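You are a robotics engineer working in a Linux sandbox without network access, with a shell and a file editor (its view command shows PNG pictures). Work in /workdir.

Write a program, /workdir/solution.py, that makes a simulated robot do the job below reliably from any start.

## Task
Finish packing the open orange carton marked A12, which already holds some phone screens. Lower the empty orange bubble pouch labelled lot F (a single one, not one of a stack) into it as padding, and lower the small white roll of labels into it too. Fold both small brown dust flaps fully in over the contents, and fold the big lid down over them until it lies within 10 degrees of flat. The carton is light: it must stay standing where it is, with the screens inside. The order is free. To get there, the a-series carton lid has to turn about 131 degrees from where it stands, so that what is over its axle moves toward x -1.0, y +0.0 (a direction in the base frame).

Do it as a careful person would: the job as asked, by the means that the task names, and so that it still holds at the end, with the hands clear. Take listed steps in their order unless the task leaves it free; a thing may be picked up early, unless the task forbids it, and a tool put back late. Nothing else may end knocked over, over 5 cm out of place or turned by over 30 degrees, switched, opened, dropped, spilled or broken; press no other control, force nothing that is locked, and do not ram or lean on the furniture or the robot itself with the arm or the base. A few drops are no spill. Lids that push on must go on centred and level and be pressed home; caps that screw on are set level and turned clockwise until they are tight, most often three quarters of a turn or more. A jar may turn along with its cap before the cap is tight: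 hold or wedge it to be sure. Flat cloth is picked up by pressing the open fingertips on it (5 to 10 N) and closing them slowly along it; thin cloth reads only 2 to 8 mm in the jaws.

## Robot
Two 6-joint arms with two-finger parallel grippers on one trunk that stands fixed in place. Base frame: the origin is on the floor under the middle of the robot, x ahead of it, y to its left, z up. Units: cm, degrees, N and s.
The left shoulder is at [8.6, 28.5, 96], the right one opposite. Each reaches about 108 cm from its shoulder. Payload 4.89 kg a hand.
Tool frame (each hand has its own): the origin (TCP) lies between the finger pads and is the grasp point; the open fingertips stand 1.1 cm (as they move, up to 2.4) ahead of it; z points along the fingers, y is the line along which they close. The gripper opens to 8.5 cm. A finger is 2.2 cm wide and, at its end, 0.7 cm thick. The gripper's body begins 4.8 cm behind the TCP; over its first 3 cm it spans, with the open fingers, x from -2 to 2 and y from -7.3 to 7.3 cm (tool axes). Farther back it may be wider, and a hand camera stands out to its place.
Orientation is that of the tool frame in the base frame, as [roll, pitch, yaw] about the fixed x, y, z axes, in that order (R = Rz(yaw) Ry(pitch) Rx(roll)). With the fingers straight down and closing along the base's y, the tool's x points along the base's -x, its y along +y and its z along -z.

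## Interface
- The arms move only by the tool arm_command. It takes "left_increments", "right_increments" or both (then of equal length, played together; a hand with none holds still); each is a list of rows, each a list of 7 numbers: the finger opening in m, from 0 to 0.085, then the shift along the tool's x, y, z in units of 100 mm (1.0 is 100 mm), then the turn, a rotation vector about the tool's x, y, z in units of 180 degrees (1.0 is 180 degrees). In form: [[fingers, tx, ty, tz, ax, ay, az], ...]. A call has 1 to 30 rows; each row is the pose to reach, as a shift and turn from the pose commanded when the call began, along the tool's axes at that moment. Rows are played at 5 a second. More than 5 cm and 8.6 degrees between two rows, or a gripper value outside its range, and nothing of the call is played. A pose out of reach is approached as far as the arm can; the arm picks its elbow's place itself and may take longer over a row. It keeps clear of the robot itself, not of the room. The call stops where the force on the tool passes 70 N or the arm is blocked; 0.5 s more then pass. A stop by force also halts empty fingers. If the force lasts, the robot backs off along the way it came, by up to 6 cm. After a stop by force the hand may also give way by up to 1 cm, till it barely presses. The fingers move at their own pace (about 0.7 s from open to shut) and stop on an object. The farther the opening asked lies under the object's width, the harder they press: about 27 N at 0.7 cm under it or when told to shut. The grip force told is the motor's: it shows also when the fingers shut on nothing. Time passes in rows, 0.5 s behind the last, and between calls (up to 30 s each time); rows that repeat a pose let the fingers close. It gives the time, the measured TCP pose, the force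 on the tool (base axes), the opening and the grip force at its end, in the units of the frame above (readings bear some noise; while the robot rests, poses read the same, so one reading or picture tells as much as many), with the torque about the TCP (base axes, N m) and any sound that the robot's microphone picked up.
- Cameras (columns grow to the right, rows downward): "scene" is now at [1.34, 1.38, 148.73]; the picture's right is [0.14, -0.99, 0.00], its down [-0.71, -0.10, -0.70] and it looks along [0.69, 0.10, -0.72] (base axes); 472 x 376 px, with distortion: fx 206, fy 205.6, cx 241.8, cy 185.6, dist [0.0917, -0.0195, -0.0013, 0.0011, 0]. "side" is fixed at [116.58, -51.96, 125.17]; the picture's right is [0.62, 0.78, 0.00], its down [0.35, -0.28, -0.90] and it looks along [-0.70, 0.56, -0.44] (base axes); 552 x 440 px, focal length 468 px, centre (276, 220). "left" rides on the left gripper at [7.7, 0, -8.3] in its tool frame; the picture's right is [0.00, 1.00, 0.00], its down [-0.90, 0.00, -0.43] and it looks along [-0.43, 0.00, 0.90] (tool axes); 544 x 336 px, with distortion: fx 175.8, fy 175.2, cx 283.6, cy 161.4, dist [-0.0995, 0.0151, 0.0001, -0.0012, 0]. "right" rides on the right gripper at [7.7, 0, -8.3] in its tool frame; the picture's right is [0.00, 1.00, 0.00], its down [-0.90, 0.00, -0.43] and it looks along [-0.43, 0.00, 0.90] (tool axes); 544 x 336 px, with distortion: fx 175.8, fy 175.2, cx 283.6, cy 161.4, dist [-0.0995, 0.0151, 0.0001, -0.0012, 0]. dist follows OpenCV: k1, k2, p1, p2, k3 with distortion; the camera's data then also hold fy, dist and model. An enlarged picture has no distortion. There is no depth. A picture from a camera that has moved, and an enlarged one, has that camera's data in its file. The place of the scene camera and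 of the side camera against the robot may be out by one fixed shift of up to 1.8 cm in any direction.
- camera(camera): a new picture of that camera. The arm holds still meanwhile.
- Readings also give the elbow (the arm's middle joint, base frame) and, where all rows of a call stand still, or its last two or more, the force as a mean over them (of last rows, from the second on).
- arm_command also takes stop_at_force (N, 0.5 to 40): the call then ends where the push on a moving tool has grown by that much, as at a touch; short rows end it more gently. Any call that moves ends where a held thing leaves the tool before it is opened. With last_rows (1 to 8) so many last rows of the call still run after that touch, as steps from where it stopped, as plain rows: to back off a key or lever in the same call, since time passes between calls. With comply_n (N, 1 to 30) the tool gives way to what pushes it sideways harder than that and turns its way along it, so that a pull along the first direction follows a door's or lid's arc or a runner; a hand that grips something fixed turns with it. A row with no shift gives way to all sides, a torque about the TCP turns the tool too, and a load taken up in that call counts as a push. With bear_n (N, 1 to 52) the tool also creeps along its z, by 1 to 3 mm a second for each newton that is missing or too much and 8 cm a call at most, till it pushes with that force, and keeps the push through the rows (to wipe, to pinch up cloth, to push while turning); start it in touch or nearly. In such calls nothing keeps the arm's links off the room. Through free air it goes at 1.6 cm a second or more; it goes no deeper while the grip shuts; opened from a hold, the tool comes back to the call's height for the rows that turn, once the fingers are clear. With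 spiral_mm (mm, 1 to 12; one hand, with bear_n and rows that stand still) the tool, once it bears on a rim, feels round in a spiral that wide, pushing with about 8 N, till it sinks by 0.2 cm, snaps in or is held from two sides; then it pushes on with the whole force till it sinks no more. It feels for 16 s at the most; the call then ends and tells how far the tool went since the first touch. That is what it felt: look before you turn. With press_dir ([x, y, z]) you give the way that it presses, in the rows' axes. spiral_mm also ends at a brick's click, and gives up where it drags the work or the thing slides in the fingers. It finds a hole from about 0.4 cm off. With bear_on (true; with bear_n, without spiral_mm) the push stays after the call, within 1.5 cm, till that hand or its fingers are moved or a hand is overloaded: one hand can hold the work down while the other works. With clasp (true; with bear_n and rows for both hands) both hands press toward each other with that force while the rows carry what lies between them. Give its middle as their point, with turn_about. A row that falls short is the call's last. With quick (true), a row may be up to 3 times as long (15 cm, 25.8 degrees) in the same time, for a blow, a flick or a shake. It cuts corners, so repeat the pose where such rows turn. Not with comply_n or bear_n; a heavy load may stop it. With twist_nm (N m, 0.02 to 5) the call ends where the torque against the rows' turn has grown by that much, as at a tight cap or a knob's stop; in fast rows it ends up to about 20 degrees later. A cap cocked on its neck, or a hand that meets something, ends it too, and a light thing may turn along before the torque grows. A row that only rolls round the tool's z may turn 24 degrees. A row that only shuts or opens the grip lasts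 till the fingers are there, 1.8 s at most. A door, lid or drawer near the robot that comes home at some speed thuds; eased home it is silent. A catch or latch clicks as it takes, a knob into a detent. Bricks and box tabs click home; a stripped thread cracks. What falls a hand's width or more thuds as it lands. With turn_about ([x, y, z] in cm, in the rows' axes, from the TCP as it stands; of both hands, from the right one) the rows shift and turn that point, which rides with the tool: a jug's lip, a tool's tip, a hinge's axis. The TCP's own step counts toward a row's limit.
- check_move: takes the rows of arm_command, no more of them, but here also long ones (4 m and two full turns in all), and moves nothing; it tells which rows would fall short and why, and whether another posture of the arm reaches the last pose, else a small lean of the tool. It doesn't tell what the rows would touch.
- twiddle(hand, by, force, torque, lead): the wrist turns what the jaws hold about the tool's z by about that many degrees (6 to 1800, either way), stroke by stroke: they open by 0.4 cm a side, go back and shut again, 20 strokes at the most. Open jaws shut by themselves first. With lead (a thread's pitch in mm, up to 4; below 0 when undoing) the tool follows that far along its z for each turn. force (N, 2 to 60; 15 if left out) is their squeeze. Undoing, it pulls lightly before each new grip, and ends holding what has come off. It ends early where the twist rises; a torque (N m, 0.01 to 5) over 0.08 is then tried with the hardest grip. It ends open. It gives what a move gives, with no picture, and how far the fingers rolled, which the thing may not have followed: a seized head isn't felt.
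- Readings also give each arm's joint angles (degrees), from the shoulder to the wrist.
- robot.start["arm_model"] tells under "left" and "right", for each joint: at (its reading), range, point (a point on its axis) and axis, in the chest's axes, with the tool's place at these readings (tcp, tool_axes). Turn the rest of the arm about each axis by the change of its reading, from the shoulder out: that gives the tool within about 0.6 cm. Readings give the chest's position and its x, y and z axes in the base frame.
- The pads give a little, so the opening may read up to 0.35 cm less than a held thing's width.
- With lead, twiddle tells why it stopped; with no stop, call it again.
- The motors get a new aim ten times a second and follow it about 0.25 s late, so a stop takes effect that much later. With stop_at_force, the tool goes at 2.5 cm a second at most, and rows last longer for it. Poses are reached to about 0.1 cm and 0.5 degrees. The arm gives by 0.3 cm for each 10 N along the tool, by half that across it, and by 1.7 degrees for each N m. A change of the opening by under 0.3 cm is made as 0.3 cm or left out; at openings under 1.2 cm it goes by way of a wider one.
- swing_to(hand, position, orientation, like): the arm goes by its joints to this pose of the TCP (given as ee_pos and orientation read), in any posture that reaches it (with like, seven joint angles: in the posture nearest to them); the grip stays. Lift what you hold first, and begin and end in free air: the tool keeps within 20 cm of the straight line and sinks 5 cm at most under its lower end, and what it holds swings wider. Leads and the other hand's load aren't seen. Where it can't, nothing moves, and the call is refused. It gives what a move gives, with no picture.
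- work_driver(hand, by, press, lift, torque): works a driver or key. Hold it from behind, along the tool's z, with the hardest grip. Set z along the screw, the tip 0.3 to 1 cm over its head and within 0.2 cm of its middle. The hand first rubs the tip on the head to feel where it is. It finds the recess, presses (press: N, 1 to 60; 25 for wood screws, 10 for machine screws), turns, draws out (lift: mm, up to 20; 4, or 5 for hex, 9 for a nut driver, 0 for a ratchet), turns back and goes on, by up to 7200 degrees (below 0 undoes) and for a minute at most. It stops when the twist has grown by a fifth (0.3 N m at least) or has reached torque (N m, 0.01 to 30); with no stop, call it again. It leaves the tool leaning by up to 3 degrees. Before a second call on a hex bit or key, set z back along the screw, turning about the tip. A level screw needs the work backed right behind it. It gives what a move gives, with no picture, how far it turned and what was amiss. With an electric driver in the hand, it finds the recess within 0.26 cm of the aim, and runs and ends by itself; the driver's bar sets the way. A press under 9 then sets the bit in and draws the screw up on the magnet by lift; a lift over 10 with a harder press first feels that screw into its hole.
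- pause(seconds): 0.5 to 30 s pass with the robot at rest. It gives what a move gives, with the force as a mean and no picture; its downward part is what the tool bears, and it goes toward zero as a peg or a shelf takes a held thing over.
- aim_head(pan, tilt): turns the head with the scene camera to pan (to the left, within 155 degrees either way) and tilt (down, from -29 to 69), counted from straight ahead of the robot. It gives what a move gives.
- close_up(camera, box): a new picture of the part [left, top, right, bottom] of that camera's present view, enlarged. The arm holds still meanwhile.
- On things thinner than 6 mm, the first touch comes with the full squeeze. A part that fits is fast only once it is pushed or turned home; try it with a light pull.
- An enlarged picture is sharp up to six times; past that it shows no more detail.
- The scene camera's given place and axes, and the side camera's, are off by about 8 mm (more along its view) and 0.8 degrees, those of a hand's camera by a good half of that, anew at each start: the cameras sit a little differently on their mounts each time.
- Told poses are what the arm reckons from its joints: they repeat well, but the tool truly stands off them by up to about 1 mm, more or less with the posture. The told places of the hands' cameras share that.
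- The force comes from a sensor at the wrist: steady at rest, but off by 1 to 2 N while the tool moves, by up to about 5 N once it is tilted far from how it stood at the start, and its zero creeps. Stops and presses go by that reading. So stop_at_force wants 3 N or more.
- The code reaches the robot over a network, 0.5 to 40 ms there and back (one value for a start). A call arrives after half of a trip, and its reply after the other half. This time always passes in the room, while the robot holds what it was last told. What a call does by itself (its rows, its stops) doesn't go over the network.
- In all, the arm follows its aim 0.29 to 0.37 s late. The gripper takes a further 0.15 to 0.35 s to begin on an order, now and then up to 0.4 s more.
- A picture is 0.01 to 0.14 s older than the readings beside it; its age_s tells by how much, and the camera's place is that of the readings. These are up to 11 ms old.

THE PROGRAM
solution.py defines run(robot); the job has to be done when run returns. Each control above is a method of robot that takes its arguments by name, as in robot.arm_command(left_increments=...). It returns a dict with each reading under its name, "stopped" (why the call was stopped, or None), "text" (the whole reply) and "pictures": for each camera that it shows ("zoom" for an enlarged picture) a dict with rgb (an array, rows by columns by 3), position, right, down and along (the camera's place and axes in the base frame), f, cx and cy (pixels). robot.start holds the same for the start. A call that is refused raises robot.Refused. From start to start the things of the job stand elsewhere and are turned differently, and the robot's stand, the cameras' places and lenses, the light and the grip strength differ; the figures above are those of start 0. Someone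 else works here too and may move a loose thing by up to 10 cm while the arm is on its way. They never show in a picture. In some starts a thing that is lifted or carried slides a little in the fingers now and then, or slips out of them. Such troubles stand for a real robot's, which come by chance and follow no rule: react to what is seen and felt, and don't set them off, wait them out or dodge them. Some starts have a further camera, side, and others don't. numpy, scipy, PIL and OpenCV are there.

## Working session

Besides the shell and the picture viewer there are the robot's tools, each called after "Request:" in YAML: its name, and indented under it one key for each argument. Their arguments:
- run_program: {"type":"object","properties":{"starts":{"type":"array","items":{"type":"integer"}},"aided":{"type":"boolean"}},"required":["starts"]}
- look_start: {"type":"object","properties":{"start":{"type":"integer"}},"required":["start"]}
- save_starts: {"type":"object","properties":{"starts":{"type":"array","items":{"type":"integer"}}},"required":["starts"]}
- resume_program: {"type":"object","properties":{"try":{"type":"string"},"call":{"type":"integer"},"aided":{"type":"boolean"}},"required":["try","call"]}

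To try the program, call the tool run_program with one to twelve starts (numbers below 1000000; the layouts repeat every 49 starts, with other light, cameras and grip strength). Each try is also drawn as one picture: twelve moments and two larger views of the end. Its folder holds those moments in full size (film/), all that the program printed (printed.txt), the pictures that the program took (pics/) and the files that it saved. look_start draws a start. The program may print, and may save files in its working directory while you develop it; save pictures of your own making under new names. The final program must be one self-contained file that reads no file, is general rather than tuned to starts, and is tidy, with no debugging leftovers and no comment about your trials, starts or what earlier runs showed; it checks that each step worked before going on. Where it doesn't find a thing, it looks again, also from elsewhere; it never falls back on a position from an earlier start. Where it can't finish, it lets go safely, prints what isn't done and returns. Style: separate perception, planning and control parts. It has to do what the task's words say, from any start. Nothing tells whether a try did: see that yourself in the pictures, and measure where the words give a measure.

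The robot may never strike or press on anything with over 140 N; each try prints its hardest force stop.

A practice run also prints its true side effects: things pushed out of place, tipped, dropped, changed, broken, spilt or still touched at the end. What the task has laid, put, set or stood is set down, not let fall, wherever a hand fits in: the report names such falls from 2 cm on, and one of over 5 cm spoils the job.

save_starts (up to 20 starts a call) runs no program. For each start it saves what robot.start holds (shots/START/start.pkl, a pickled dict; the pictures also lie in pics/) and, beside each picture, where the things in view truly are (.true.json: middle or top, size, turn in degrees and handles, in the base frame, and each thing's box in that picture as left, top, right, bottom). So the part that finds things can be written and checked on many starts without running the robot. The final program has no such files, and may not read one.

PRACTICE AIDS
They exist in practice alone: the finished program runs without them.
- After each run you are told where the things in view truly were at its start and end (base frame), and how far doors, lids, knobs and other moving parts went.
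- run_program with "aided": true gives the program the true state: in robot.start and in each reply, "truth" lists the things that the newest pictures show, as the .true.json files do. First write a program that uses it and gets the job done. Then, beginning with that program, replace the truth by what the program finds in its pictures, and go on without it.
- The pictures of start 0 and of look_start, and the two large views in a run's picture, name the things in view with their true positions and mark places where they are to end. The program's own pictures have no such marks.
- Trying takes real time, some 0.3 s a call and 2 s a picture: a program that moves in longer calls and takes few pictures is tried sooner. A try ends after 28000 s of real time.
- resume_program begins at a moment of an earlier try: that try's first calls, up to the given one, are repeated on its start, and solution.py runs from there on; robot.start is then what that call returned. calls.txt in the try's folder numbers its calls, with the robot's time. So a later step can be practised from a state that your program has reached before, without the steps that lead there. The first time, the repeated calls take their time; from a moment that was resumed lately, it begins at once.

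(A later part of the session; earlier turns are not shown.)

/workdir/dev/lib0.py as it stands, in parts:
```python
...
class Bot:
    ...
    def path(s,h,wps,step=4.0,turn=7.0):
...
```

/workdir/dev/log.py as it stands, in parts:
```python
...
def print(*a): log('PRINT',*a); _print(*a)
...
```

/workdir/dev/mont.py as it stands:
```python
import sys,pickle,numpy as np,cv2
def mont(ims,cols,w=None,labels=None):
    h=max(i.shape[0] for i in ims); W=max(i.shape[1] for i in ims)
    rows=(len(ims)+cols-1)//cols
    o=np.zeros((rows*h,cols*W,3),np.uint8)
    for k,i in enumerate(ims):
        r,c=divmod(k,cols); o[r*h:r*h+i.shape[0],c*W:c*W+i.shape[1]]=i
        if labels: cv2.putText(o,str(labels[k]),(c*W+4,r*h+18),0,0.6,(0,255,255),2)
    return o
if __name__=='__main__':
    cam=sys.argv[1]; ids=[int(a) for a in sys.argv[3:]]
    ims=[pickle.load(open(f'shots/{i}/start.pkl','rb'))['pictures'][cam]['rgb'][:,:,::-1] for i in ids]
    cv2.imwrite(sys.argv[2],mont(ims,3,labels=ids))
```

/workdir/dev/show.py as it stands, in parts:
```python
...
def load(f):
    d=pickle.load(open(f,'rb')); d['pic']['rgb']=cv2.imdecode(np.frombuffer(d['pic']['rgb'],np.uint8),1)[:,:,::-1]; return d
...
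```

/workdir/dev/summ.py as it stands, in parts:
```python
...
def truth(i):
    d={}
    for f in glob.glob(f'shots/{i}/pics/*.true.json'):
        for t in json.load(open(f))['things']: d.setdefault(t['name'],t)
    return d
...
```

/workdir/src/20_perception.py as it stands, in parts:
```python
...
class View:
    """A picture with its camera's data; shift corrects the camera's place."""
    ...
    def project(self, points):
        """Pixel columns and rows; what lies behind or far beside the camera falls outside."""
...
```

```bash
cd /workdir && cat src/40_control.py src/50_job.py
```

```text
# ======================================================================================
# Control
# ======================================================================================


class Setback(Exception):
    """A step did not go as planned."""


class Hand:
    """One arm with its gripper and its camera."""

    def __init__(self, robot, name):
        self.robot, self.name = robot, name
        self.arm = Arm(name, robot.start)
        self.opening = OPEN
        self.load = NO_LOAD
        self.camera_error = np.zeros(3)
        self.note(robot.start)

    def note(self, reply):
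        R = Rotation.from_euler("xyz", reply[f"{self.name}_orientation"], degrees=True).as_matrix()
        self.pose = Pose(np.array(reply[f"{self.name}_ee_pos"]), R)
        self.width = reply[f"{self.name}_width"]
        self.force = np.array(reply[f"{self.name}_ft_force"])
        return reply

    def play(self, poses, openings=None, **options):
        """Sends one row for each pose. Returns why the robot stopped, or None."""
        openings = [self.opening] * len(poses) if openings is None else openings
        for first in range(0, len(poses), 30):
            p, R = self.pose
            rows = [[opening / 100, *R.T @ (pose.p - p) / 10, *Rotation.from_matrix(R.T @ pose.R).as_rotvec() / np.pi]
                    for pose, opening in zip(poses[first:first + 30], openings[first:])]
            try:
                reply = self.note(self.robot.arm_command(
                    **{f"{self.name}_increments": np.array(rows).tolist()}, **options))
            except self.robot.Refused as refusal:
                raise Setback(f"the robot refused a move: {refusal}") from refusal
            self.opening = openings[first + len(rows) - 1]
            if reply["stopped"]:
                return reply["stopped"]
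        return None

    def move(self, *corners, step=2.5):
        """Moves through free air, and makes sure that it has arrived."""
        stopped = self.play(self.arm.along([self.pose, *corners], step, 2.5 * step)[1:])
        if stopped or np.linalg.norm(self.pose.p - corners[-1].p) > 1.0:
            raise Setback(stopped or "the hand did not reach its pose")

    def feel(self, *corners, force=4.5, step=0.4):
        """Moves slowly and ends at a touch. Tells whether there was one."""
        stopped = self.play(self.arm.along([self.pose, *corners], step, 2.0)[1:], stop_at_force=force)
        if stopped and "force" not in stopped:
            raise Setback(stopped)
        return bool(stopped)

    def set_fingers(self, opening, rows=1):
        openings = np.linspace(self.opening, opening, rows + 1)[1:].tolist()
        self.play([self.pose] * (rows + 1), openings + [opening])

    def bear(self, poses, force, openings=None):
        """Presses down with force all through the poses."""
        stopped = self.play(poses, openings, bear_n=force, press_dir=(-Z @ self.pose.R).tolist())
        if stopped:
            raise Setback(stopped)

    def pinch(self):
        """Gathers what lies under the fingertips; the hand draws back as they swing forward."""
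        openings = np.linspace(self.opening, 0, 13)[1:]
        forward = self.pose.R[:, 2] * [1, 1, 0]
        self.bear([self.pose.moved((fingertip_reach(self.opening) - fingertip_reach(opening)) * forward)
                   for opening in openings], 7, openings.tolist())
        self.set_fingers(0)

    def view(self, around=None):
        """A new picture, enlarged around the given points."""
        view = View(self.robot.camera(camera=self.name)["pictures"][self.name], self.pose.R @ self.camera_error)
        box = None if around is None else view.box_around(around)
        if box:
            view = View(self.robot.close_up(camera=self.name, box=box)["pictures"]["zoom"],
                        self.pose.R @ self.camera_error)
        return view


# ======================================================================================
# The job
# ======================================================================================

ATTEMPTS = 6
PARKING = {"left": Pose(np.array([35.0, 55.0, 110.0]), hand_axes(0)),
           "right": Pose(np.array([33.0, -57.0, 110.0]), hand_axes(0))}
LAMP_VIEWS = [camera_pose(np.array(at), yaw, 72) for at, yaw in (([35, -3, 110], -47), ([38, 12, 112], -55))]
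BENCH_VIEWS = [camera_pose(np.array(at), yaw, 38) for at, yaw in (
    ([45, -2, 119], -5), ([40, -16, 112], -15), ([50, 22, 116], -25))]


def box_corners(middle, half, height):
    return np.array([middle + [x, y, z] for x in (-half, half) for y in (-half, half) for z in (0, height)])


class Job:
    def __init__(self, robot):
        self.left, self.right = hands = [Hand(robot, name) for name in ("left", "right")]
        self.hands = {hand.arm: hand for hand in hands}
        self.world = World({hand.arm: PARKING[hand.name] for hand in hands})

    # ---- getting about

    def poses(self):
        return {arm: hand.pose for arm, hand in self.hands.items()}

    def travel(self, hand, goal):
        space = Space(hand.arm, replace(self.world, hands=self.poses()), hand.opening, hand.load)
        corners = space.route(hand.pose, goal)
        if corners is None:
            raise Setback("there is no free way for the arm")
        for corner in corners:
            hand.move(corner)

    def park(self, hand):
        if np.linalg.norm(hand.pose.p - PARKING[hand.name].p) > 2:
            self.travel(hand, PARKING[hand.name])

    def bring(self, arm, goal, opening):
        """Parks the other hand and takes this one to goal."""
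        hand = self.hands[arm]
        self.park(self.right if hand is self.left else self.left)
        if opening < hand.opening:
            hand.set_fingers(opening)
        self.travel(hand, goal)
        if opening > hand.opening:
            hand.set_fingers(opening)
        return hand

    def look_from_best(self, target, distance, slant, yaw=None):
        look = cheapest(looks(self.world, self.poses(), target, distance, slant, yaw))
        if look is None:
            raise Setback("there is no pose to look from")
        return self.bring(look.arm, look.pose, OPEN)

    # ---- finding the things

    def survey(self):
        for hand in (self.right, self.left):
            hand.move(hand.pose.moved(X * min(0, 40 - hand.pose.p[0])))
        self.right.move(PARKING["right"])
        for pose in LAMP_VIEWS:
            self.left.move(pose)
            lamp = find_lamp(self.left.view())
            if lamp:
                self.world.lamp = lamp_balls(lamp.middle, lamp.yaw)
                self.world.bench.append(lamp.middle)
                break
        else:
            raise Setback("the lamp, which the arms must keep off, is not to be seen")
        self.search("carton", ROLL, POUCH)
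        self.inspect_carton()

    def search(self, *things):
        """Looks over the bench, from one place after another, until all the things are found."""
        finders = {"carton": find_carton, ROLL: find_roll, POUCH: find_pouch}
        missing = list(things)
        for pose in BENCH_VIEWS:
            view = self.bring(self.left.arm, pose, OPEN).view(WORK_AREA)
            for thing in list(missing):
                found = finders[thing](view)
                if found:
                    self.remember(thing, found)
                    missing.remove(thing)
            if not missing:
                return
        raise Setback(f"the {' and the '.join(missing)} cannot be found")

    def remember(self, thing, found):
        setattr(self.world, thing, found)
        self.world.bench += list(found.footprint() if thing == "carton" else footprint(thing, found))

    def inspect_carton(self, slant=14):
        """Measures the carton from near by, and returns the picture."""
        carton = self.world.carton
        hand = self.look_from_best(carton.middle + Z * CARTON_HEIGHT, 26, slant, carton.yaw)
        view = hand.view(np.array([plate.point(a, b) for plate in carton.plates()
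                                   for a in (-1.3, 1.3) for b in (-1.3, 1.3)]))
        found = find_carton(view, carton)
        if found is None:
            raise Setback("the carton is not where it was")
        self.remember("carton", found)
        return view

    def drift(self, hand, thing):
        """Looks at a thing from where the hand hovers; returns how far and how much it has moved."""
        before = getattr(self.world, thing)
        now = (find_roll if thing == ROLL else find_pouch)(hand.view(box_corners(before.middle, 16, 0)), before)
        if now is None:
            setattr(self.world, thing, None)
            raise Setback(f"the {thing} is not where it was")
        self.remember(thing, now)
        return now.middle - before.middle, wrap(2 * (now.yaw - before.yaw)) / 2

    # ---- packing

    def pack(self, thing):
        slides_left = 3
        for _ in range(10):
            if getattr(self.world, thing) is None:
                self.search(thing)
            plan = plan_packing(self.world, thing, may_slide=slides_left > 0)
            if plan is None:
                raise Setback(f"the {thing} is out of reach")
            if isinstance(plan, Slide):
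                hand = self.bring(plan.arm, plan.hover, SLIDE_OPENING if thing == ROLL else OPEN)
            else:
                hand = self.bring(plan.grasp.arm, plan.grasp.approach[0], OPEN)
            pivot = getattr(self.world, thing).middle
            shift, twist = self.drift(hand, thing)
            if np.linalg.norm(shift) > 0.8 or abs(twist) > 4:
                continue

            def corrected(pose):
                return Pose(pivot + shift + turn(Z, twist) @ (pose.p - pivot), turn(Z, twist) @ pose.R)

            if isinstance(plan, Slide):
                self.slide(hand, thing, corrected(plan.touch), plan.way)
                slides_left -= 1
                continue
            approach = [corrected(pose) for pose in plan.grasp.approach]
            (self.take_roll if thing == ROLL else self.take_pouch)(hand, approach)
            setattr(self.world, thing, None)
            hand.move(corrected(plan.grasp.lifted), step=1.5)
            self.lower(hand, thing, plan.placing.lowering)
            view = self.inspect_carton()
            if not is_packed(view, self.world.carton, thing):
                raise Setback(f"the {thing} is not seen in the carton")
            return
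        raise Setback(f"the {thing} does not stay where it is seen")

    def touch_down(self, hand, pose, thing):
        """Lowers the fingertips onto a thing whose top they should meet at pose."""
        hand.move(pose.moved(Z * 1.5))
        if not hand.feel(pose.moved(-Z * 1.2), step=0.3):
            raise Setback(f"the fingers did not meet the {thing}")

    def slide(self, hand, thing, touch, way):
        item = getattr(self.world, thing)
        hand.set_fingers(SLIDE_OPENING)
        self.touch_down(hand, touch, thing)
        for shift in np.diff([0 * Z, *way], axis=0):
            hand.bear(hand.arm.between(hand.pose, hand.pose.moved(shift), step=0.75), 4)
        hand.move(hand.pose.moved(Z * 5))
        setattr(self.world, thing, replace(item, middle=item.middle + way[-1]))

    def take_roll(self, hand, approach):
        hover, halfway, beside, grasp = approach
        hand.move(halfway)
        if hand.feel(beside, force=5) or hand.feel(grasp, force=5):
            hand.move(Pose(hand.pose.p + hover.p - beside.p, hover.R))
            raise Setback("the fingers met something on their way to the roll")
        hand.set_fingers(2 * ROLL_RADIUS - 0.9)
        if hand.width < 2 * ROLL_RADIUS - 0.5:
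            hand.set_fingers(OPEN)
            hand.move(beside, hover)
            raise Setback("the fingers did not close across the roll's middle")
        hand.load = in_tool_frame(roll_balls(self.world.roll.middle), hand.pose)

    def take_pouch(self, hand, approach):
        hand.set_fingers(PINCH_OPENING)
        self.touch_down(hand, approach[-1], POUCH)
        hand.pinch()
        if hand.width < 0.5:
            hand.move(approach[0])
            raise Setback("the fingers gathered no fold of the pouch")
        pouch = self.world.pouch
        hand.load = in_tool_frame(hanging_pouch_balls(pouch.middle, pouch.yaw + 90), hand.pose)

    def lower(self, hand, thing, lowering):
        above, rest = lowering[0], lowering[-1]
        self.travel(hand, above)
        if not hand.feel(rest.moved(-Z * 1.0), force=4, step=0.45):
            raise Setback(f"the {thing} did not touch down in the carton")
        if hand.pose.p[2] > rest.p[2] + 2.0:
            raise Setback(f"the {thing} caught on the carton")
        hand.set_fingers(OPEN if thing == ROLL else POUCH_RELEASE, rows=4)
        hand.load = NO_LOAD
        hand.move(above, step=1.2)

    # ---- shutting

    def shut(self, index):
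        fold = plan_fold(self.world, index)
        if fold is None:
            raise Setback("it is out of reach")
        hand = self.bring(fold.arm, fold.hover, fold.opening)
        hand.move(fold.sweep[0], step=1.5)
        hand.move(*fold.sweep[1:], step=1.5)
        touched = hand.feel(hand.pose.moved(-Z * (2.8 if index == Carton.LID else 1.6)), force=4, step=0.2)
        hand.move(hand.pose.moved(Z * 6))
        self.world.carton = self.world.carton.with_angle(index, 0)
        self.inspect_carton(slant=35)
        if self.world.carton.angles[index] > 7:
            raise Setback("it did not stay down")

    def steps(self):
        return [("finding the things", self.survey),
                ("lowering the label roll into the carton", lambda: self.pack(ROLL)),
                ("lowering the pouch into the carton", lambda: self.pack(POUCH)),
                ("folding in the first dust flap", lambda: self.shut(0)),
                ("folding in the second dust flap", lambda: self.shut(1)),
                ("folding down the lid", lambda: self.shut(Carton.LID))]

    def recover(self):
        for hand in self.hands.values():
            hand.load = NO_LOAD

    def attempt(self, name, step):
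        for _ in range(ATTEMPTS):
            try:
                step()
                return True
            except Setback as setback:
                print(f"Setback in {name}: {setback}.")
                self.recover()
        return False


def run(robot):
    job = Job(robot)
    steps = job.steps()
    while steps and job.attempt(*steps[0]):
        steps.pop(0)
    print("Not done: " + "; ".join(name for name, _ in steps) + "." if steps else "The carton is packed and shut.")
```

```bash
cd /workdir && cat dev/log.py dev/aided.py dev/show.py dev/base.py dev/feas2.py dev/summ.py dev/build.sh
```

```text
# ---------------------------------------------------------------- development wrappers
import pickle, time
np.set_printoptions(precision=2, suppress=True, linewidth=170)
TRUTH={}; SAVE=True; COUNT=[0]
def tl(p):
    R=p.R; yaw=bearing(R[:,1])-90; return f"{p.p} {wrap(yaw):.0f}/{np.degrees(np.arctan2(R[:,2]@heading(yaw),-R[2,2])):.0f}/{np.degrees(np.arcsin(R[2,1])):.0f}"
class Spy:
    def __init__(s,robot): s.r=robot; s.start=robot.start; s.Refused=robot.Refused; s.n=0; s.t=0; s.pic=None; s.note(robot.start); SPY.append(s)
    def note(s,rep):
        s.t=rep.get('time',s.t)
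        if rep.get('pictures'):
            s.truth={t['name']:t for t in rep.get('truth') or []}; TRUTH.update(s.truth); s.pic=list(rep['pictures'].values())[0]
        return rep
    def __getattr__(s,name):
        def f(**kw):
            s.n+=1; rep=s.note(getattr(s.r,name)(**kw))
            if rep.get('stopped') and 'as much as was asked' not in rep['stopped']: log('STOP',rep['stopped'][:150])
            if 'ound' in rep.get('text','') : log('SOUND',[l for l in rep['text'].split('\n') if 'ound' in l])
            return rep
        return f
SPY=[]
_print=print
def log(*a):
    with open('log.txt','a') as f: _print(f"[{SPY[0].n} {SPY[0].t:.0f}s]",*a,file=f)
def print(*a): log('PRINT',*a); _print(*a)
def wrapm(cls,name,show):
    old=getattr(cls,name)
    def new(self,*a,**k):
        r=old(self,*a,**k); show(self,r,*a,**k); return r
    setattr(cls,name,new)
def wrapf(name,show):
    old=globals()[name]
    def new(*a,**k):
        r=old(*a,**k); show(r,*a,**k); return r
    globals()[name]=new
wrapm(Hand,'feel',lambda h,r,*c,**k: log(' feel',h.name,r,h.pose.p,'goal',c[-1].p,'F',h.force,'w',h.width))
wrapm(Hand,'set_fingers',lambda h,r,o,**k: log(' fingers',h.name,o,'->',h.width,h.force) if abs(h.width-o)>0.15 else None)
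wrapm(Hand,'bear',lambda h,r,*a: log(' bear',h.name,h.pose.p,h.force,h.width))
def _pp(r,w,thing,**k):
    if r is None: log('plan',thing,None)
    elif isinstance(r,Slide): log('plan',thing,'slide',r.arm.name,f"{r.cost:.1f}",tl(r.touch),[x[:2] for x in r.way])
    else: log('plan',thing,r.grasp.arm.name,f"{r.cost:.1f}",tl(r.grasp.approach[-1]),'>',tl(r.placing.lowering[-1]))
wrapf('plan_packing',_pp)
wrapf('plan_fold',lambda r,w,i: log('fold',i,r and (r.arm.name,round(r.cost,1),r.opening,tl(r.hover))))
_view=Hand.view
def view(self,around=None):
    v=_view(self,around); v.truth=SPY[0].truth; v.raw=SPY[0].pic; v.hand=self; return v
Hand.view=view
def keep(tag,view,**more):
    if SAVE:
        COUNT[0]+=1; pic=dict(view.raw); pic['rgb']=cv2.imencode('.png',np.ascontiguousarray(pic['rgb'][:,:,::-1]))[1].tobytes()
        pickle.dump(dict(pic=pic,truth=view.truth,alltruth=dict(TRUTH),hand=view.hand.name,pose=tuple(view.hand.pose),width=view.hand.width,error=view.hand.camera_error,**more),open(f'v{COUNT[0]:02d}_{tag}.pkl','wb'))
def true_carton(T):
    c=T['tuck-top a-series carton']; l=T['a-series carton lid']; ax=np.array(l['axis']); yaw=bearing(ax)-90
    C=Carton(np.r_[c['centre'][:2],75.],yaw); fl=[T.get(n+' dust flap of the a-series carton') for n in('near','far')]
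    return replace(C,angles=(fl[0]['now'] if fl[0] else 142.,fl[1]['now'] if fl[1] else 142.,l['now']))
def true_pouch(T):
    p=T['lot f pouch']; co=np.array(p['corners']); return Item(np.r_[p['centre'][:2],75.],bearing(co[1]-co[2]+co[0]-co[3]))
def true_roll(T): return Item(np.r_[T['small label roll']['centre'][:2],75.])
def brief(T):
    o=[]
    for n,k in(('small label roll','R'),('lot f pouch','P'),('tuck-top a-series carton','C')):
        if n in T: t=T[n]; o.append(f"{k}{t['centre']}"+(f" tilt{t['tilt']}" if t.get('tilt') else '')+(f" top{t['top_z']}" if 'top_z' in t else '')+(f" yaw{t['yaw']}" if k=='C' else ''))
    o.append(str([T[n]['now'] for n in('near dust flap of the a-series carton','far dust flap of the a-series carton','a-series carton lid') if n in T]))
    return ' '.join(o)
_run=run
def run(robot): _run(Spy(robot))
def find_lamp(view):
    keep('lamp',view); log('lamp',view.truth.get('lamp head',{}).get('centre'))
    return Item(np.r_[np.array(TRUTH['lamp head']['centre'][:2])+[58.8-80.1,-51.3+32.5],75.],0.)
def find_carton(view,guess=None):
    keep('carton' if guess else 'bench',view,guess=guess and (guess.middle,guess.yaw,guess.angles)); log('carton',brief(view.truth))
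    return true_carton(TRUTH) if 'tuck-top a-series carton' in view.truth else None
def find_roll(view,guess=None):
    if guess: keep('roll',view,guess=guess.middle); log('roll',brief(view.truth))
    return true_roll(TRUTH) if 'small label roll' in view.truth else None
def find_pouch(view,guess=None):
    if guess: keep('pouch',view,guess=(guess.middle,guess.yaw)); log('pouch',brief(view.truth))
    return true_pouch(TRUTH) if 'lot f pouch' in view.truth else None
def is_packed(view,carton,thing):
    n='small label roll' if thing==ROLL else 'lot f pouch'
    if thing==POUCH: log(view.truth.get(n))
    return n in view.truth and np.linalg.norm(np.array(view.truth[n]['centre'][:2])-carton.middle[:2])<5
import sys,pickle,cv2,os,numpy as np; sys.path.insert(0,'/workdir/dev')
from mont import mont
def load(f):
    d=pickle.load(open(f,'rb')); d['pic']['rgb']=cv2.imdecode(np.frombuffer(d['pic']['rgb'],np.uint8),1)[:,:,::-1]; return d
if __name__=='__main__':
    cols=int(sys.argv[1]); fs=sys.argv[2:]; W=int(os.environ.get('W',480)); ims=[]
    for f in fs:
        im=np.ascontiguousarray(load(f)['pic']['rgb'][::-1,::-1,::-1]); s=min(W/im.shape[1],W*0.75/im.shape[0])
        im=cv2.resize(im,None,fx=s,fy=s,interpolation=cv2.INTER_AREA); c=np.zeros((int(W*.75)+1,W+1,3),np.uint8); c[:im.shape[0],:im.shape[1]]=im; ims.append(c)
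    cv2.imwrite('/workdir/v/a.png',mont(ims,cols,labels=[f.split('/')[-2].split('_start')[1]+' '+os.path.basename(f)[:-4] for f in fs]))
import sys,pickle,time; sys.path.insert(0,'dev')
exec(open('src/10_model.py').read()+open('src/30_planning.py').read())
from summ import truth
np.set_printoptions(precision=1,suppress=True,linewidth=170)
s=pickle.load(open('shots/0/start.pkl','rb')); arms=[Arm(n,s) for n in('left','right')]
def world(i):
    d=truth(i); c=d['tuck-top a-series carton']; C=Carton(np.r_[c['centre'][:2],75],c['yaw'],(142.,142.,135.4)); P=np.r_[d['lot f pouch']['centre'][:2],75]; Rr=np.r_[d['small label roll']['centre'][:2],75]
    w= World({arms[0]:Pose(np.array([35,55,110.]),hand_axes(0)),arms[1]:Pose(np.array([30,-60,110.]),hand_axes(0))},lamp_balls(P+[58.8-83.9,-51.3+20.5,0],0),C,Item(Rr),Item(P,75.))
    w.bench=list(C.footprint())+list(footprint(ROLL,w.roll))+list(footprint(POUCH,w.pouch))+[P+[58.8-83.9,-51.3+20.5,0]]; return w
def tl(p): 
    R=p.R; yaw=bearing(R[:,1])-90; return f"{wrap(yaw):4.0f}/{np.degrees(np.arctan2(R[:,2]@heading(yaw),-R[2,2])):3.0f}"
def dt(t): return f"{t.grasp.arm.name[0]}{t.cost:4.1f} {tl(t.grasp.approach[-1])}>{tl(t.placing.lowering[-1])}/{np.degrees(np.arcsin(t.placing.lowering[-1].R[2,1])):3.0f}"
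def desc(t):
    if t is None: return 'NONE'
    if isinstance(t,Slide): return f"[slide {t.arm.name[0]}{t.cost:4.1f} {tl(t.touch)} {[tuple(x[:2].astype(int).tolist()) for x in t.way]}] "+dt(best_after[-1])
    return dt(t)
def why(space,poses):
    P, R = np.array([pose.p for pose in poses]), np.array([pose.R for pose in poses])
    links, slack = space.arm.links(P, R); body=placed(space.body,P,R); ends=placed(space.fingers,P,R); hand=np.concatenate([body,ends],1)
    pl=space.world.carton.plates()
    return dict(slack=slack.min(),floor=(links[...,2]-links[...,3]).min()-75,lampL=gap_to_balls(links,space.world.lamp).min(),lampH=gap_to_balls(hand,space.world.lamp).min(),low=(body[...,2]-body[...,3]).min()-75,cL=gap_to_plates(links,pl).min(),cB=gap_to_plates(body,pl).min(),cF=gap_to_plates(ends,pl).min())
def pr(tag,d): print(tag,' '.join(f"{k}={v:5.1f}" for k,v in d.items()))
exec(open('dev/base.py').read())
for i in map(int,sys.argv[1:]) if sys.argv[1:] else range(49):
    w=world(i); t0=time.time()
    o=[desc(plan_packing(w,ROLL)),'|']; w.roll=None; t1=time.time()
    o+=[desc(plan_packing(w,POUCH)),'|']; t2=time.time()
    for k in range(3):
        f=plan_fold(w,k); o.append('None' if f is None else f"{f.arm.name[0]}{f.cost:4.1f} {tl(f.hover)}/{np.degrees(np.arcsin(f.hover.R[2,1])):3.0f} w{f.opening:.0f}"); w.carton=w.carton.with_angle(k,0)
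    print(f"{i:2d}",*o,f"{t1-t0:.0f} {t2-t1:.0f} {time.time()-t2:.0f}",flush=True)
import json,pickle,glob,numpy as np
def truth(i):
    d={}
    for f in glob.glob(f'shots/{i}/pics/*.true.json'):
        for t in json.load(open(f))['things']: d.setdefault(t['name'],t)
    return d
if __name__=='__main__':
  names=set()
  for i in range(49):
    d=truth(i); s=pickle.load(open(f'shots/{i}/start.pkl','rb'))
    names|=set(d)
    c=d['tuck-top a-series carton']; p=d.get('lot f pouch'); r=d.get('small label roll'); l=d['a-series carton lid']
    co=np.array(p['corners']); e=co[1]-co[0]; e2=co[2]-co[1]
    print(i,'C',c['centre'],c['size'],c['yaw'],'ax',l['axis'][:2],'lid',l['now'],d['near dust flap of the a-series carton']['now'],d['far dust flap of the a-series carton']['now'],'| P',p['centre'],round(np.linalg.norm(e),1),round(np.linalg.norm(e2),1),round(np.degrees(np.arctan2(e2[1],e2[0]))),'| R',r['centre'],r['size'][1:],'lamp',d.get('lamp head',{}).get('centre'), 'side' in s['pictures'])
  print(names)
#!/bin/bash
cd /workdir; cat src/*.py "$@" > solution.py; python3 -c "import ast;ast.parse(open('solution.py').read())"; wc -l solution.py
```

```bash
cd /workdir && cat runs/016_start4/log.txt | cut -c1-220; ls runs/016_start4 runs/016_start4/film; for s in 1 7 20 35; do echo == $s; grep -E "PRINT|STOP|SOUND|plan" runs/016_start$s/log.txt | cut -c1-200; done
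```

```text
[5 12s] lamp None
[8 14s] carton R[68.4, 1.1, 76.8] P[88.9, -25.5, 75.4] top75.8 C[80.0, 5.0, 80.1] yaw0.0 [142.1, 142.1, 135.4]
[11 18s] carton R[68.4, 1.1, 76.8] P[88.9, -25.5, 75.4] top75.8 C[80.0, 5.0, 80.1] yaw0.0 [142.1, 142.1, 135.4]
[11 18s] plan roll left 0.0 [68.4  1.1 77.4] -20/10/0 > [80.   5.  78.9] 0/10/0
[14 22s] roll R[68.4, 1.1, 76.8] P[88.9, -25.5, 75.4] top75.8 C[80.0, 5.0, 80.1] yaw0.0 [142.1, 142.1, 135.4]
[16 26s]  feel left True [65.33  2.22 78.5 ] goal [65.39  2.19 77.4 ] F [ 1.7 -1.5 -0.3] w 8.53
[17 28s] PRINT Setback in lowering the label roll into the carton: the fingers met something on their way to the roll.
[17 28s] plan roll left 0.0 [68.4  1.1 77.4] -20/10/0 > [80.   5.  78.9] 0/10/0
[20 30s] roll R[68.4, 1.1, 76.8] P[88.9, -25.5, 75.4] top75.8 C[80.0, 5.0, 80.1] yaw0.0 [142.1, 142.1, 135.4]
[22 34s]  feel left True [65.25  2.16 78.51] goal [65.39  2.19 77.4 ] F [ 0.2 -1.2  0.9] w 8.53
[23 36s] PRINT Setback in lowering the label roll into the carton: the fingers met something on their way to the roll.
[23 36s] plan roll left 0.0 [68.4  1.1 77.4] -20/10/0 > [80.   5.  78.9] 0/10/0
[26 38s] roll R[68.4, 1.1, 76.8] P[88.9, -25.5, 75.4] top75.8 C[80.0, 5.0, 80.1] yaw0.0 [142.1, 142.1, 135.4]
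[28 42s]  feel left True [65.19  2.22 78.62] goal [65.39  2.19 77.4 ] F [ 0.4 -0.1  0.3] w 8.53
[29 44s] PRINT Setback in lowering the label roll into the carton: the fingers met something on their way to the roll.
[29 44s] plan roll left 0.0 [68.4  1.1 77.4] -20/10/0 > [80.   5.  78.9] 0/10/0
[32 46s] roll R[68.4, 1.1, 76.8] P[88.9, -25.5, 75.4] top75.8 C[80.0, 5.0, 80.1] yaw0.0 [142.1, 142.1, 135.4]
[34 50s]  feel left True [65.13  2.24 78.69] goal [65.39  2.19 77.4 ] F [ 0.9 -1.1  0.2] w 8.53
[35 52s] PRINT Setback in lowering the label roll into the carton: the fingers met something on their way to the roll.
[35 52s] plan roll left 0.0 [68.4  1.1 77.4] -20/10/0 > [80.   5.  78.9] 0/10/0
[38 54s] roll R[68.4, 1.1, 76.8] P[88.9, -25.5, 75.4] top75.8 C[80.0, 5.0, 80.1] yaw0.0 [142.1, 142.1, 135.4]
[40 58s]  feel left True [65.2   2.29 78.63] goal [65.39  2.19 77.4 ] F [ 0.5 -1.1  0.7] w 8.53
[41 60s] PRINT Setback in lowering the label roll into the carton: the fingers met something on their way to the roll.
[41 60s] plan roll left 0.0 [68.4  1.1 77.4] -20/10/0 > [80.   5.  78.9] 0/10/0
[44 62s] roll R[68.4, 1.1, 76.8] P[88.9, -25.5, 75.4] top75.8 C[80.0, 5.0, 80.1] yaw0.0 [142.1, 142.1, 135.4]
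[46 66s]  feel left True [65.23  2.26 78.54] goal [65.39  2.19 77.4 ] F [ 0.4 -0.1  0.4] w 8.53
[47 68s] PRINT Setback in lowering the label roll into the carton: the fingers met something on their way to the roll.
[47 68s] PRINT Not done: lowering the label roll into the carton; lowering the pouch into the carton; folding in the first dust flap; folding in the second dust flap; folding down the lid.
runs/016_start4:
calls.txt
film
film.png
log.txt
pics
printed.txt
solution.py
v01_lamp.pkl
v02_bench.pkl
v03_carton.pkl
v04_roll.pkl
v05_roll.pkl
v06_roll.pkl
v07_roll.pkl
v08_roll.pkl
v09_roll.pkl

runs/016_start4/film:
00_0s.png
01_8s.png
02_14s.png
03_22s.png
04_28s.png
05_34s.png
06_42s.png
07_47s.png
08_54s.png
09_60s.png
10_66s.png
11_68s.png
== 1
[11 18s] plan roll slide left 2.1 [68.4  -5.91 80.91] -90/10/0 [array([-3., -3.])]
[20 36s] plan roll right 0.2 [65.4 -8.2 77.4] 40/10/0 > [64.4 11.2 78.9] 1/10/0
[39 81s] plan pouch left 5.6 [ 79.21 -20.58  77.72] -15/25/0 > [64.68 11.2  83.54] 1/25/0
[92 189s] PRINT The carton is packed and shut.
== 7
[11 19s] plan roll left 0.0 [ 64.3 -19.1  77.4] -40/10/0 > [73.2  9.1 78.9] 91/10/0
[27 53s] plan pouch left 1.2 [ 84.21 -15.58  77.72] -15/25/0 > [73.2   9.38 83.54] 91/25/0
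[75 158s] PRINT The carton is packed and shut.
== 20
[11 18s] plan roll left 0.1 [ 65.9 -13.   77.4] -40/10/0 > [70.  15.  78.9] 0/10/0
[27 50s] plan pouch left 0.0 [ 79.52 -15.67  77.64] -15/15/0 > [70.74 15.   83.5 ] 0/15/0
[75 140s] PRINT The carton is packed and shut.
== 35
[11 18s] plan roll left 19.3 [ 70.2 -31.7  77.4] -40/20/0 > [ 83.8  -10.21  78.9 ] 88/5/-15
[28 57s] plan pouch slide right 4.0 [ 88.43 -25.23  78.16] -30/40/0 [array([-15.,  -3.])]
[38 84s] plan pouch right 1.5 [ 74.52 -28.67  77.64] 165/-15/0 > [ 82.59 -10.34  83.49] 91/-15/-5
[90 198s] PRINT The carton is packed and shut.
```

View /workdir/runs/016_start4/film/05_34s.png

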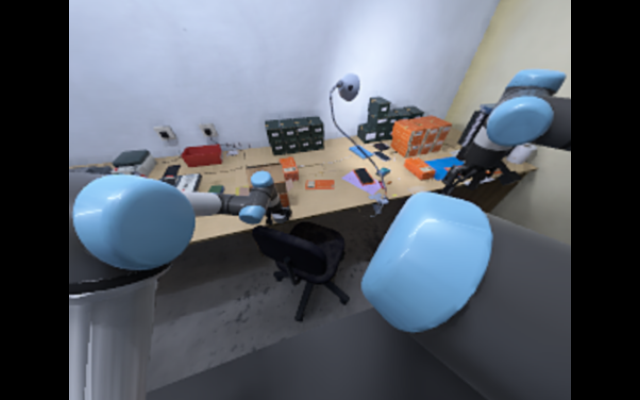

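```bash
cd /workdir && python3 - <<'E'
import sys; sys.path.insert(0,'dev')
from summ import truth
for i in (0,4):
    d=truth(i)
    for n,t in d.items():
        if 'chair' in n: print(i,{k:v for k,v in t.items() if k!='box'})
E
W=640 python3 dev/show.py 2 runs/016_start4/v02_bench.pkl runs/016_start4/v04_roll.pkl
```

```text
(no output)
```

View /workdir/v/a.png

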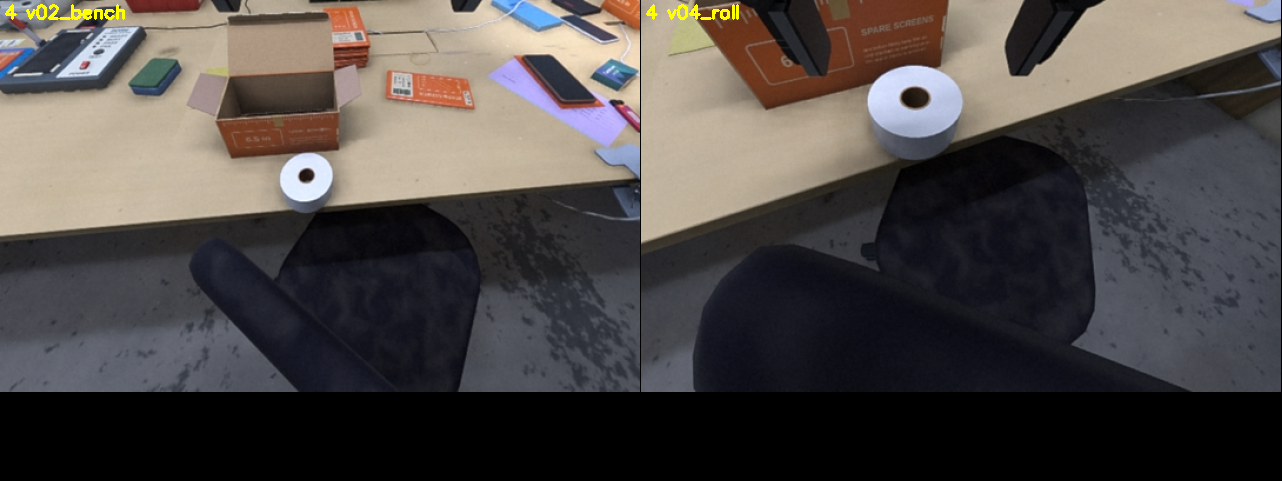

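```bash
cd /workdir && W=420 python3 dev/show.py 3 runs/015_start0/v02_bench.pkl runs/016_start{1,7,20,35,4}/v02_bench.pkl; python3 - <<'E'
import sys; sys.path.insert(0,'dev')
from summ import truth
import numpy as np
for i in range(49):
    d=truth(i); P=np.array(d['lot f pouch']['centre'][:2]); off=P-[83.9,-20.5]
    print(i,np.round(off),'R',np.round(np.array(d['small label roll']['centre'][:2])-off,1),'C',np.round(np.array(d['tuck-top a-series carton']['centre'][:2])-off,1),round(d['tuck-top a-series carton']['yaw']),end=' | ' if i%2==0 else '\n')
E
```

```text
0 [0. 0.] R [ 66.9 -27.1] C [68.9 12.8] 0 | 1 [-5.  0.] R [73.4 -5.2] C [69.4 11.2] 0
2 [0. 5.] R [ 67.8 -21.4] C [75. 10.] 0 | 3 [0. 5.] R [ 64.4 -20. ] C [75. 10.] 0
4 [ 5. -5.] R [63.4  6.1] C [75. 10.] 0 | 5 [-5.  0.] R [67.1 -6.8] C [75. 10.] 0
6 [ 0. -5.] R [ 67.7 -25.9] C [75. 10.] 0 | 7 [0. 5.] R [ 64.3 -24.1] C [73.2  4.1] 90
8 [5. 0.] R [ 70.7 -30.2] C [75. 10.] 0 | 9 [ 5. -5.] R [66.2 -5.5] C [75. 10.] 0
10 [0. 5.] R [ 70.9 -16.4] C [75. 10.] 0 | 11 [5. 0.] R [ 65.4 -11.1] C [75. 10.] 0
12 [0. 0.] R [ 66.7 -17.8] C [75. 10.] 0 | 13 [0. 5.] R [ 63.  -10.3] C [75. 10.] 0
14 [0. 0.] R [ 71.3 -16.5] C [75. 10.] 0 | 15 [-5.  0.] R [67.1 -5. ] C [75. 10.] 0
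16 [0. 0.] R [63.8 -6.8] C [75. 10.] 0 | 17 [0. 5.] R [ 69.2 -27.3] C [75. 10.] 0
18 [-5.  0.] R [63.1 -7.4] C [75. 10.] 0 | 19 [ 0. -5.] R [ 70.2 -16.7] C [75. 10.] 0
20 [-5.  5.] R [ 70.9 -18. ] C [75. 10.] 0 | 21 [0. 0.] R [ 63.9 -17.7] C [75. 10.] 0
22 [-5.  0.] R [ 67.4 -27.7] C [75. 10.] 0 | 23 [ 5. -5.] R [ 68.  -23.8] C [75. 10.] 0
24 [-5.  0.] R [ 64.7 -16.4] C [75. 10.] 0 | 25 [0. 0.] R [ 67.  -24.6] C [75. 10.] 0
26 [0. 0.] R [ 66.9 -19.3] C [75. 10.] 0 | 27 [0. 0.] R [ 68.6 -10.7] C [75. 10.] 0
28 [5. 0.] R [64.2 -6.6] C [75. 10.] 0 | 29 [-5. -5.] R [ 64.9 -22. ] C [75. 10.] 0
30 [ 5. -5.] R [65.5 -7.8] C [75. 10.] 0 | 31 [5. 0.] R [ 64.4 -10.8] C [75. 10.] 0
32 [-5.  0.] R [ 70.5 -12.7] C [75. 10.] 0 | 33 [-5. -5.] R [ 65.6 -24.5] C [75. 10.] 0
34 [0. 5.] R [ 65.1 -15.7] C [75. 10.] 0 | 35 [ 5. -5.] R [ 65.2 -26.7] C [77.8 -5.2] 90
36 [ 0. -5.] R [ 70.5 -12.4] C [75. 10.] 0 | 37 [-5.  0.] R [ 68.5 -25.5] C [75. 10.] 0
38 [-5.  0.] R [ 67.6 -21.7] C [75. 10.] 0 | 39 [0. 0.] R [ 69.2 -10.2] C [75. 10.] 0
40 [ 0. -5.] R [70.8 -9.4] C [75. 10.] 0 | 41 [ 0. -5.] R [63.6 -7.6] C [75. 10.] 0
42 [5. 0.] R [ 71.7 -25.2] C [75. 10.] 0 | 43 [-5. -5.] R [ 66.9 -12.4] C [75. 10.] 0
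44 [5. 0.] R [ 69.6 -22.9] C [71.  -6.2] -180 | 45 [0. 0.] R [ 65.6 -26.4] C [77.2 15.9] -179
46 [5. 5.] R [ 71.8 -18.4] C [75. 10.] 0 | 47 [5. 5.] R [ 69.1 -31.7] C [75. 10.] 0
48 [0. 0.] R [ 65.5 -30.5] C [75. 10.] 0 | 
```

View /workdir/v/a.png

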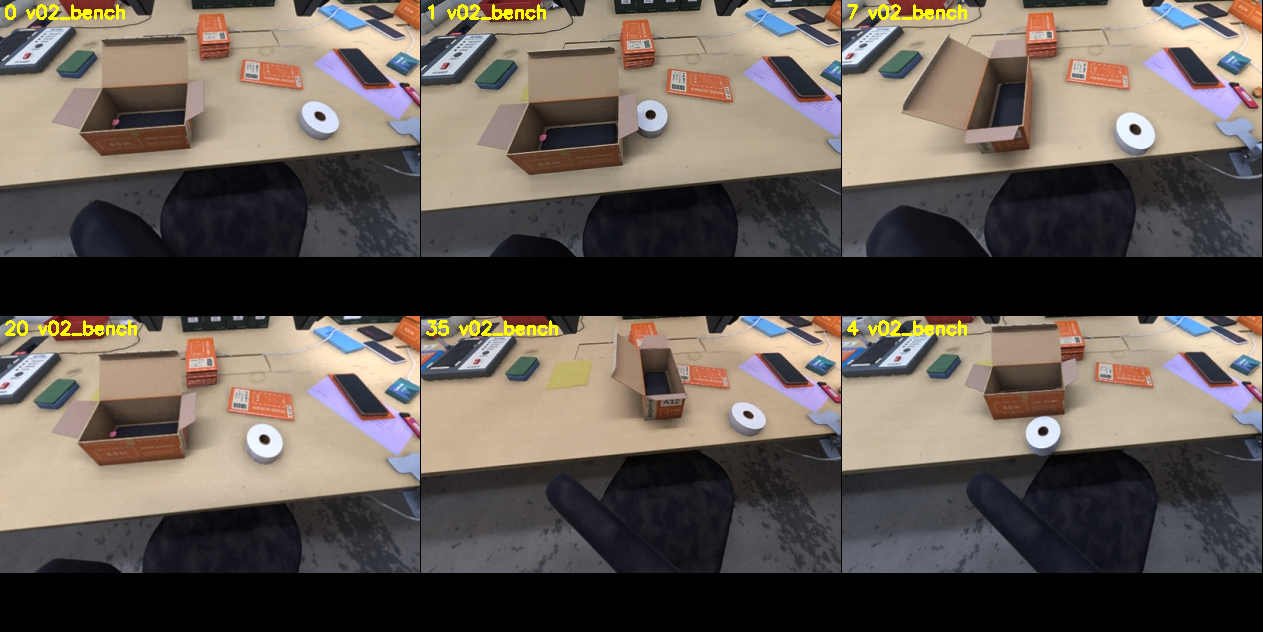

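```bash
cd /workdir && cat > dev/chair.py <<'E'
import sys,pickle; sys.path.insert(0,'dev')
exec(open('src/10_model.py').read()+open('src/20_perception.py').read())
from summ import truth
xs=np.arange(26,66,2.); ys=np.arange(-20,34,2.); zs=np.arange(70,96,1.)
G=np.stack(np.meshgrid(xs,ys,zs,indexing='ij'),-1); bad=np.zeros(G.shape[:3]); seen=bad.copy()
for i in range(49):
    d=truth(i); off=np.r_[np.array(d['lot f pouch']['centre'][:2])-[83.9,-20.5],0]
    s=pickle.load(open(f'shots/{i}/start.pkl','rb'))
    for c in('left','right'):
        v=View(s['pictures'][c]); g=cv2.GaussianBlur(v.rgb,(5,5),0).astype(float).mean(2)
        px=v.project(G+off); ok=(px>=0).all(-1)&(px<v.size-1).all(-1); q=np.clip(px,0,v.size-1).astype(int)
        b=g[q[...,1],q[...,0]]; bad+=ok&(b>0.33*np.percentile(g,85)); seen+=ok
occ=(bad<=0.04*seen)&(seen>15)
print('    ',*[f"{y:3.0f}" for y in ys[::-1]])
for a in range(len(xs))[::-1]:
    print(f"{xs[a]:3.0f} ",*[f"{zs[occ[a,b]].max():3.0f}" if occ[a,b].any() else '  .' for b in range(len(ys))[::-1]])
E
python3 dev/chair.py
```

```text
      32  30  28  26  24  22  20  18  16  14  12  10   8   6   4   2   0  -2  -4  -6  -8 -10 -12 -14 -16 -18 -20
 64    .   .   .   .   .   .   .   .   .   .   .   .   .   .   .   .   .   .   .   .   .   .   .   .   .   .   .
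 62    .   .   .   .   .   .   .   .   .   .   .   .   .   .   .   .   .   .   .   .   .   .   .   .   .   .   .
 60    .   .   .   .   .   .   .   .   .   .   .   .   .   .   .   .   .   .   .   .   .   .   .   .   .   .   .
 58    .   .   .   .   .   .   .   .   .   .   .   .   .   .   .   .  71  74  77  77  76  75  72  70   .   .   .
 56    .   .   .   .   .   .   .   .   .   .   .   .   .   .   .   .  72  75  78  77  75  73  71   .   .   .   .
 54    .   .   .   .   .   .   .  81  81  81   .   .   .   .   .   .  71  75  74  76  73  70   .   .   .   .   .
 52    .   .   .   .   .   .   .  82  84  86  87  86   .   .   .   .  70  73  72  70   .   .   .   .   .   .   .
 50    .   .   .   .   .   .   .  80  84  86  88  86  82  79   .   .   .  70   .   .   .   .   .   .   .   .   .
 48    .   .   .   .   .   .   .   .  80  84  86  88  85  81  75   .   .   .   .   .   .   .   .   .   .   .   .
 46    .   .   .   .   .   .   .   .   .  79  83  85  87  84  79  74   .   .   .   .   .   .   .   .   .   .   .
 44    .   .   .   .   .   .   .   .   .   .  78  82  85  87  84  80  73   .   .   .   .   .   .   .   .   .   .
 42    .   .   .   .   .   .   .   .   .   .   .  77  78  84  86  85  81  76   .   .   .   .   .   .   .   .   .
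 40    .   .   .   .   .   .   .   .   .   .   .   .   .  72  83  86  86  82  78   .   .   .   .   .   .   .   .
 38    .   .   .   .   .   .   .   .   .   .   .   .   .   .   .  82  85  86  83  80  74   .   .   .   .   .   .
 36    .   .   .   .   .   .   .   .   .   .   .   .   .   .   .   .  81  84  86  83  80  75   .   .   .   .   .
 34    .   .   .   .   .   .   .   .   .   .   .   .   .   .   .   .   .  80  83  83  81  78   .   .   .   .   .
 32    .   .   .   .   .   .   .   .   .   .   .   .   .   .   .   .   .   .   .  78  79   .   .   .   .   .   .
 30    .   .   .   .   .   .   .   .   .   .   .   .   .   .   .   .   .   .   .   .   .   .   .   .   .   .   .
 28    .   .   .   .   .   .   .   .   .   .   .   .   .   .   .   .   .   .   .   .   .   .   .   .   .   .   .
 26    .   .   .   .   .   .   .   .   .   .   .   .   .   .   .   .   .   .   .   .   .   .   .   .   .   .   .
```

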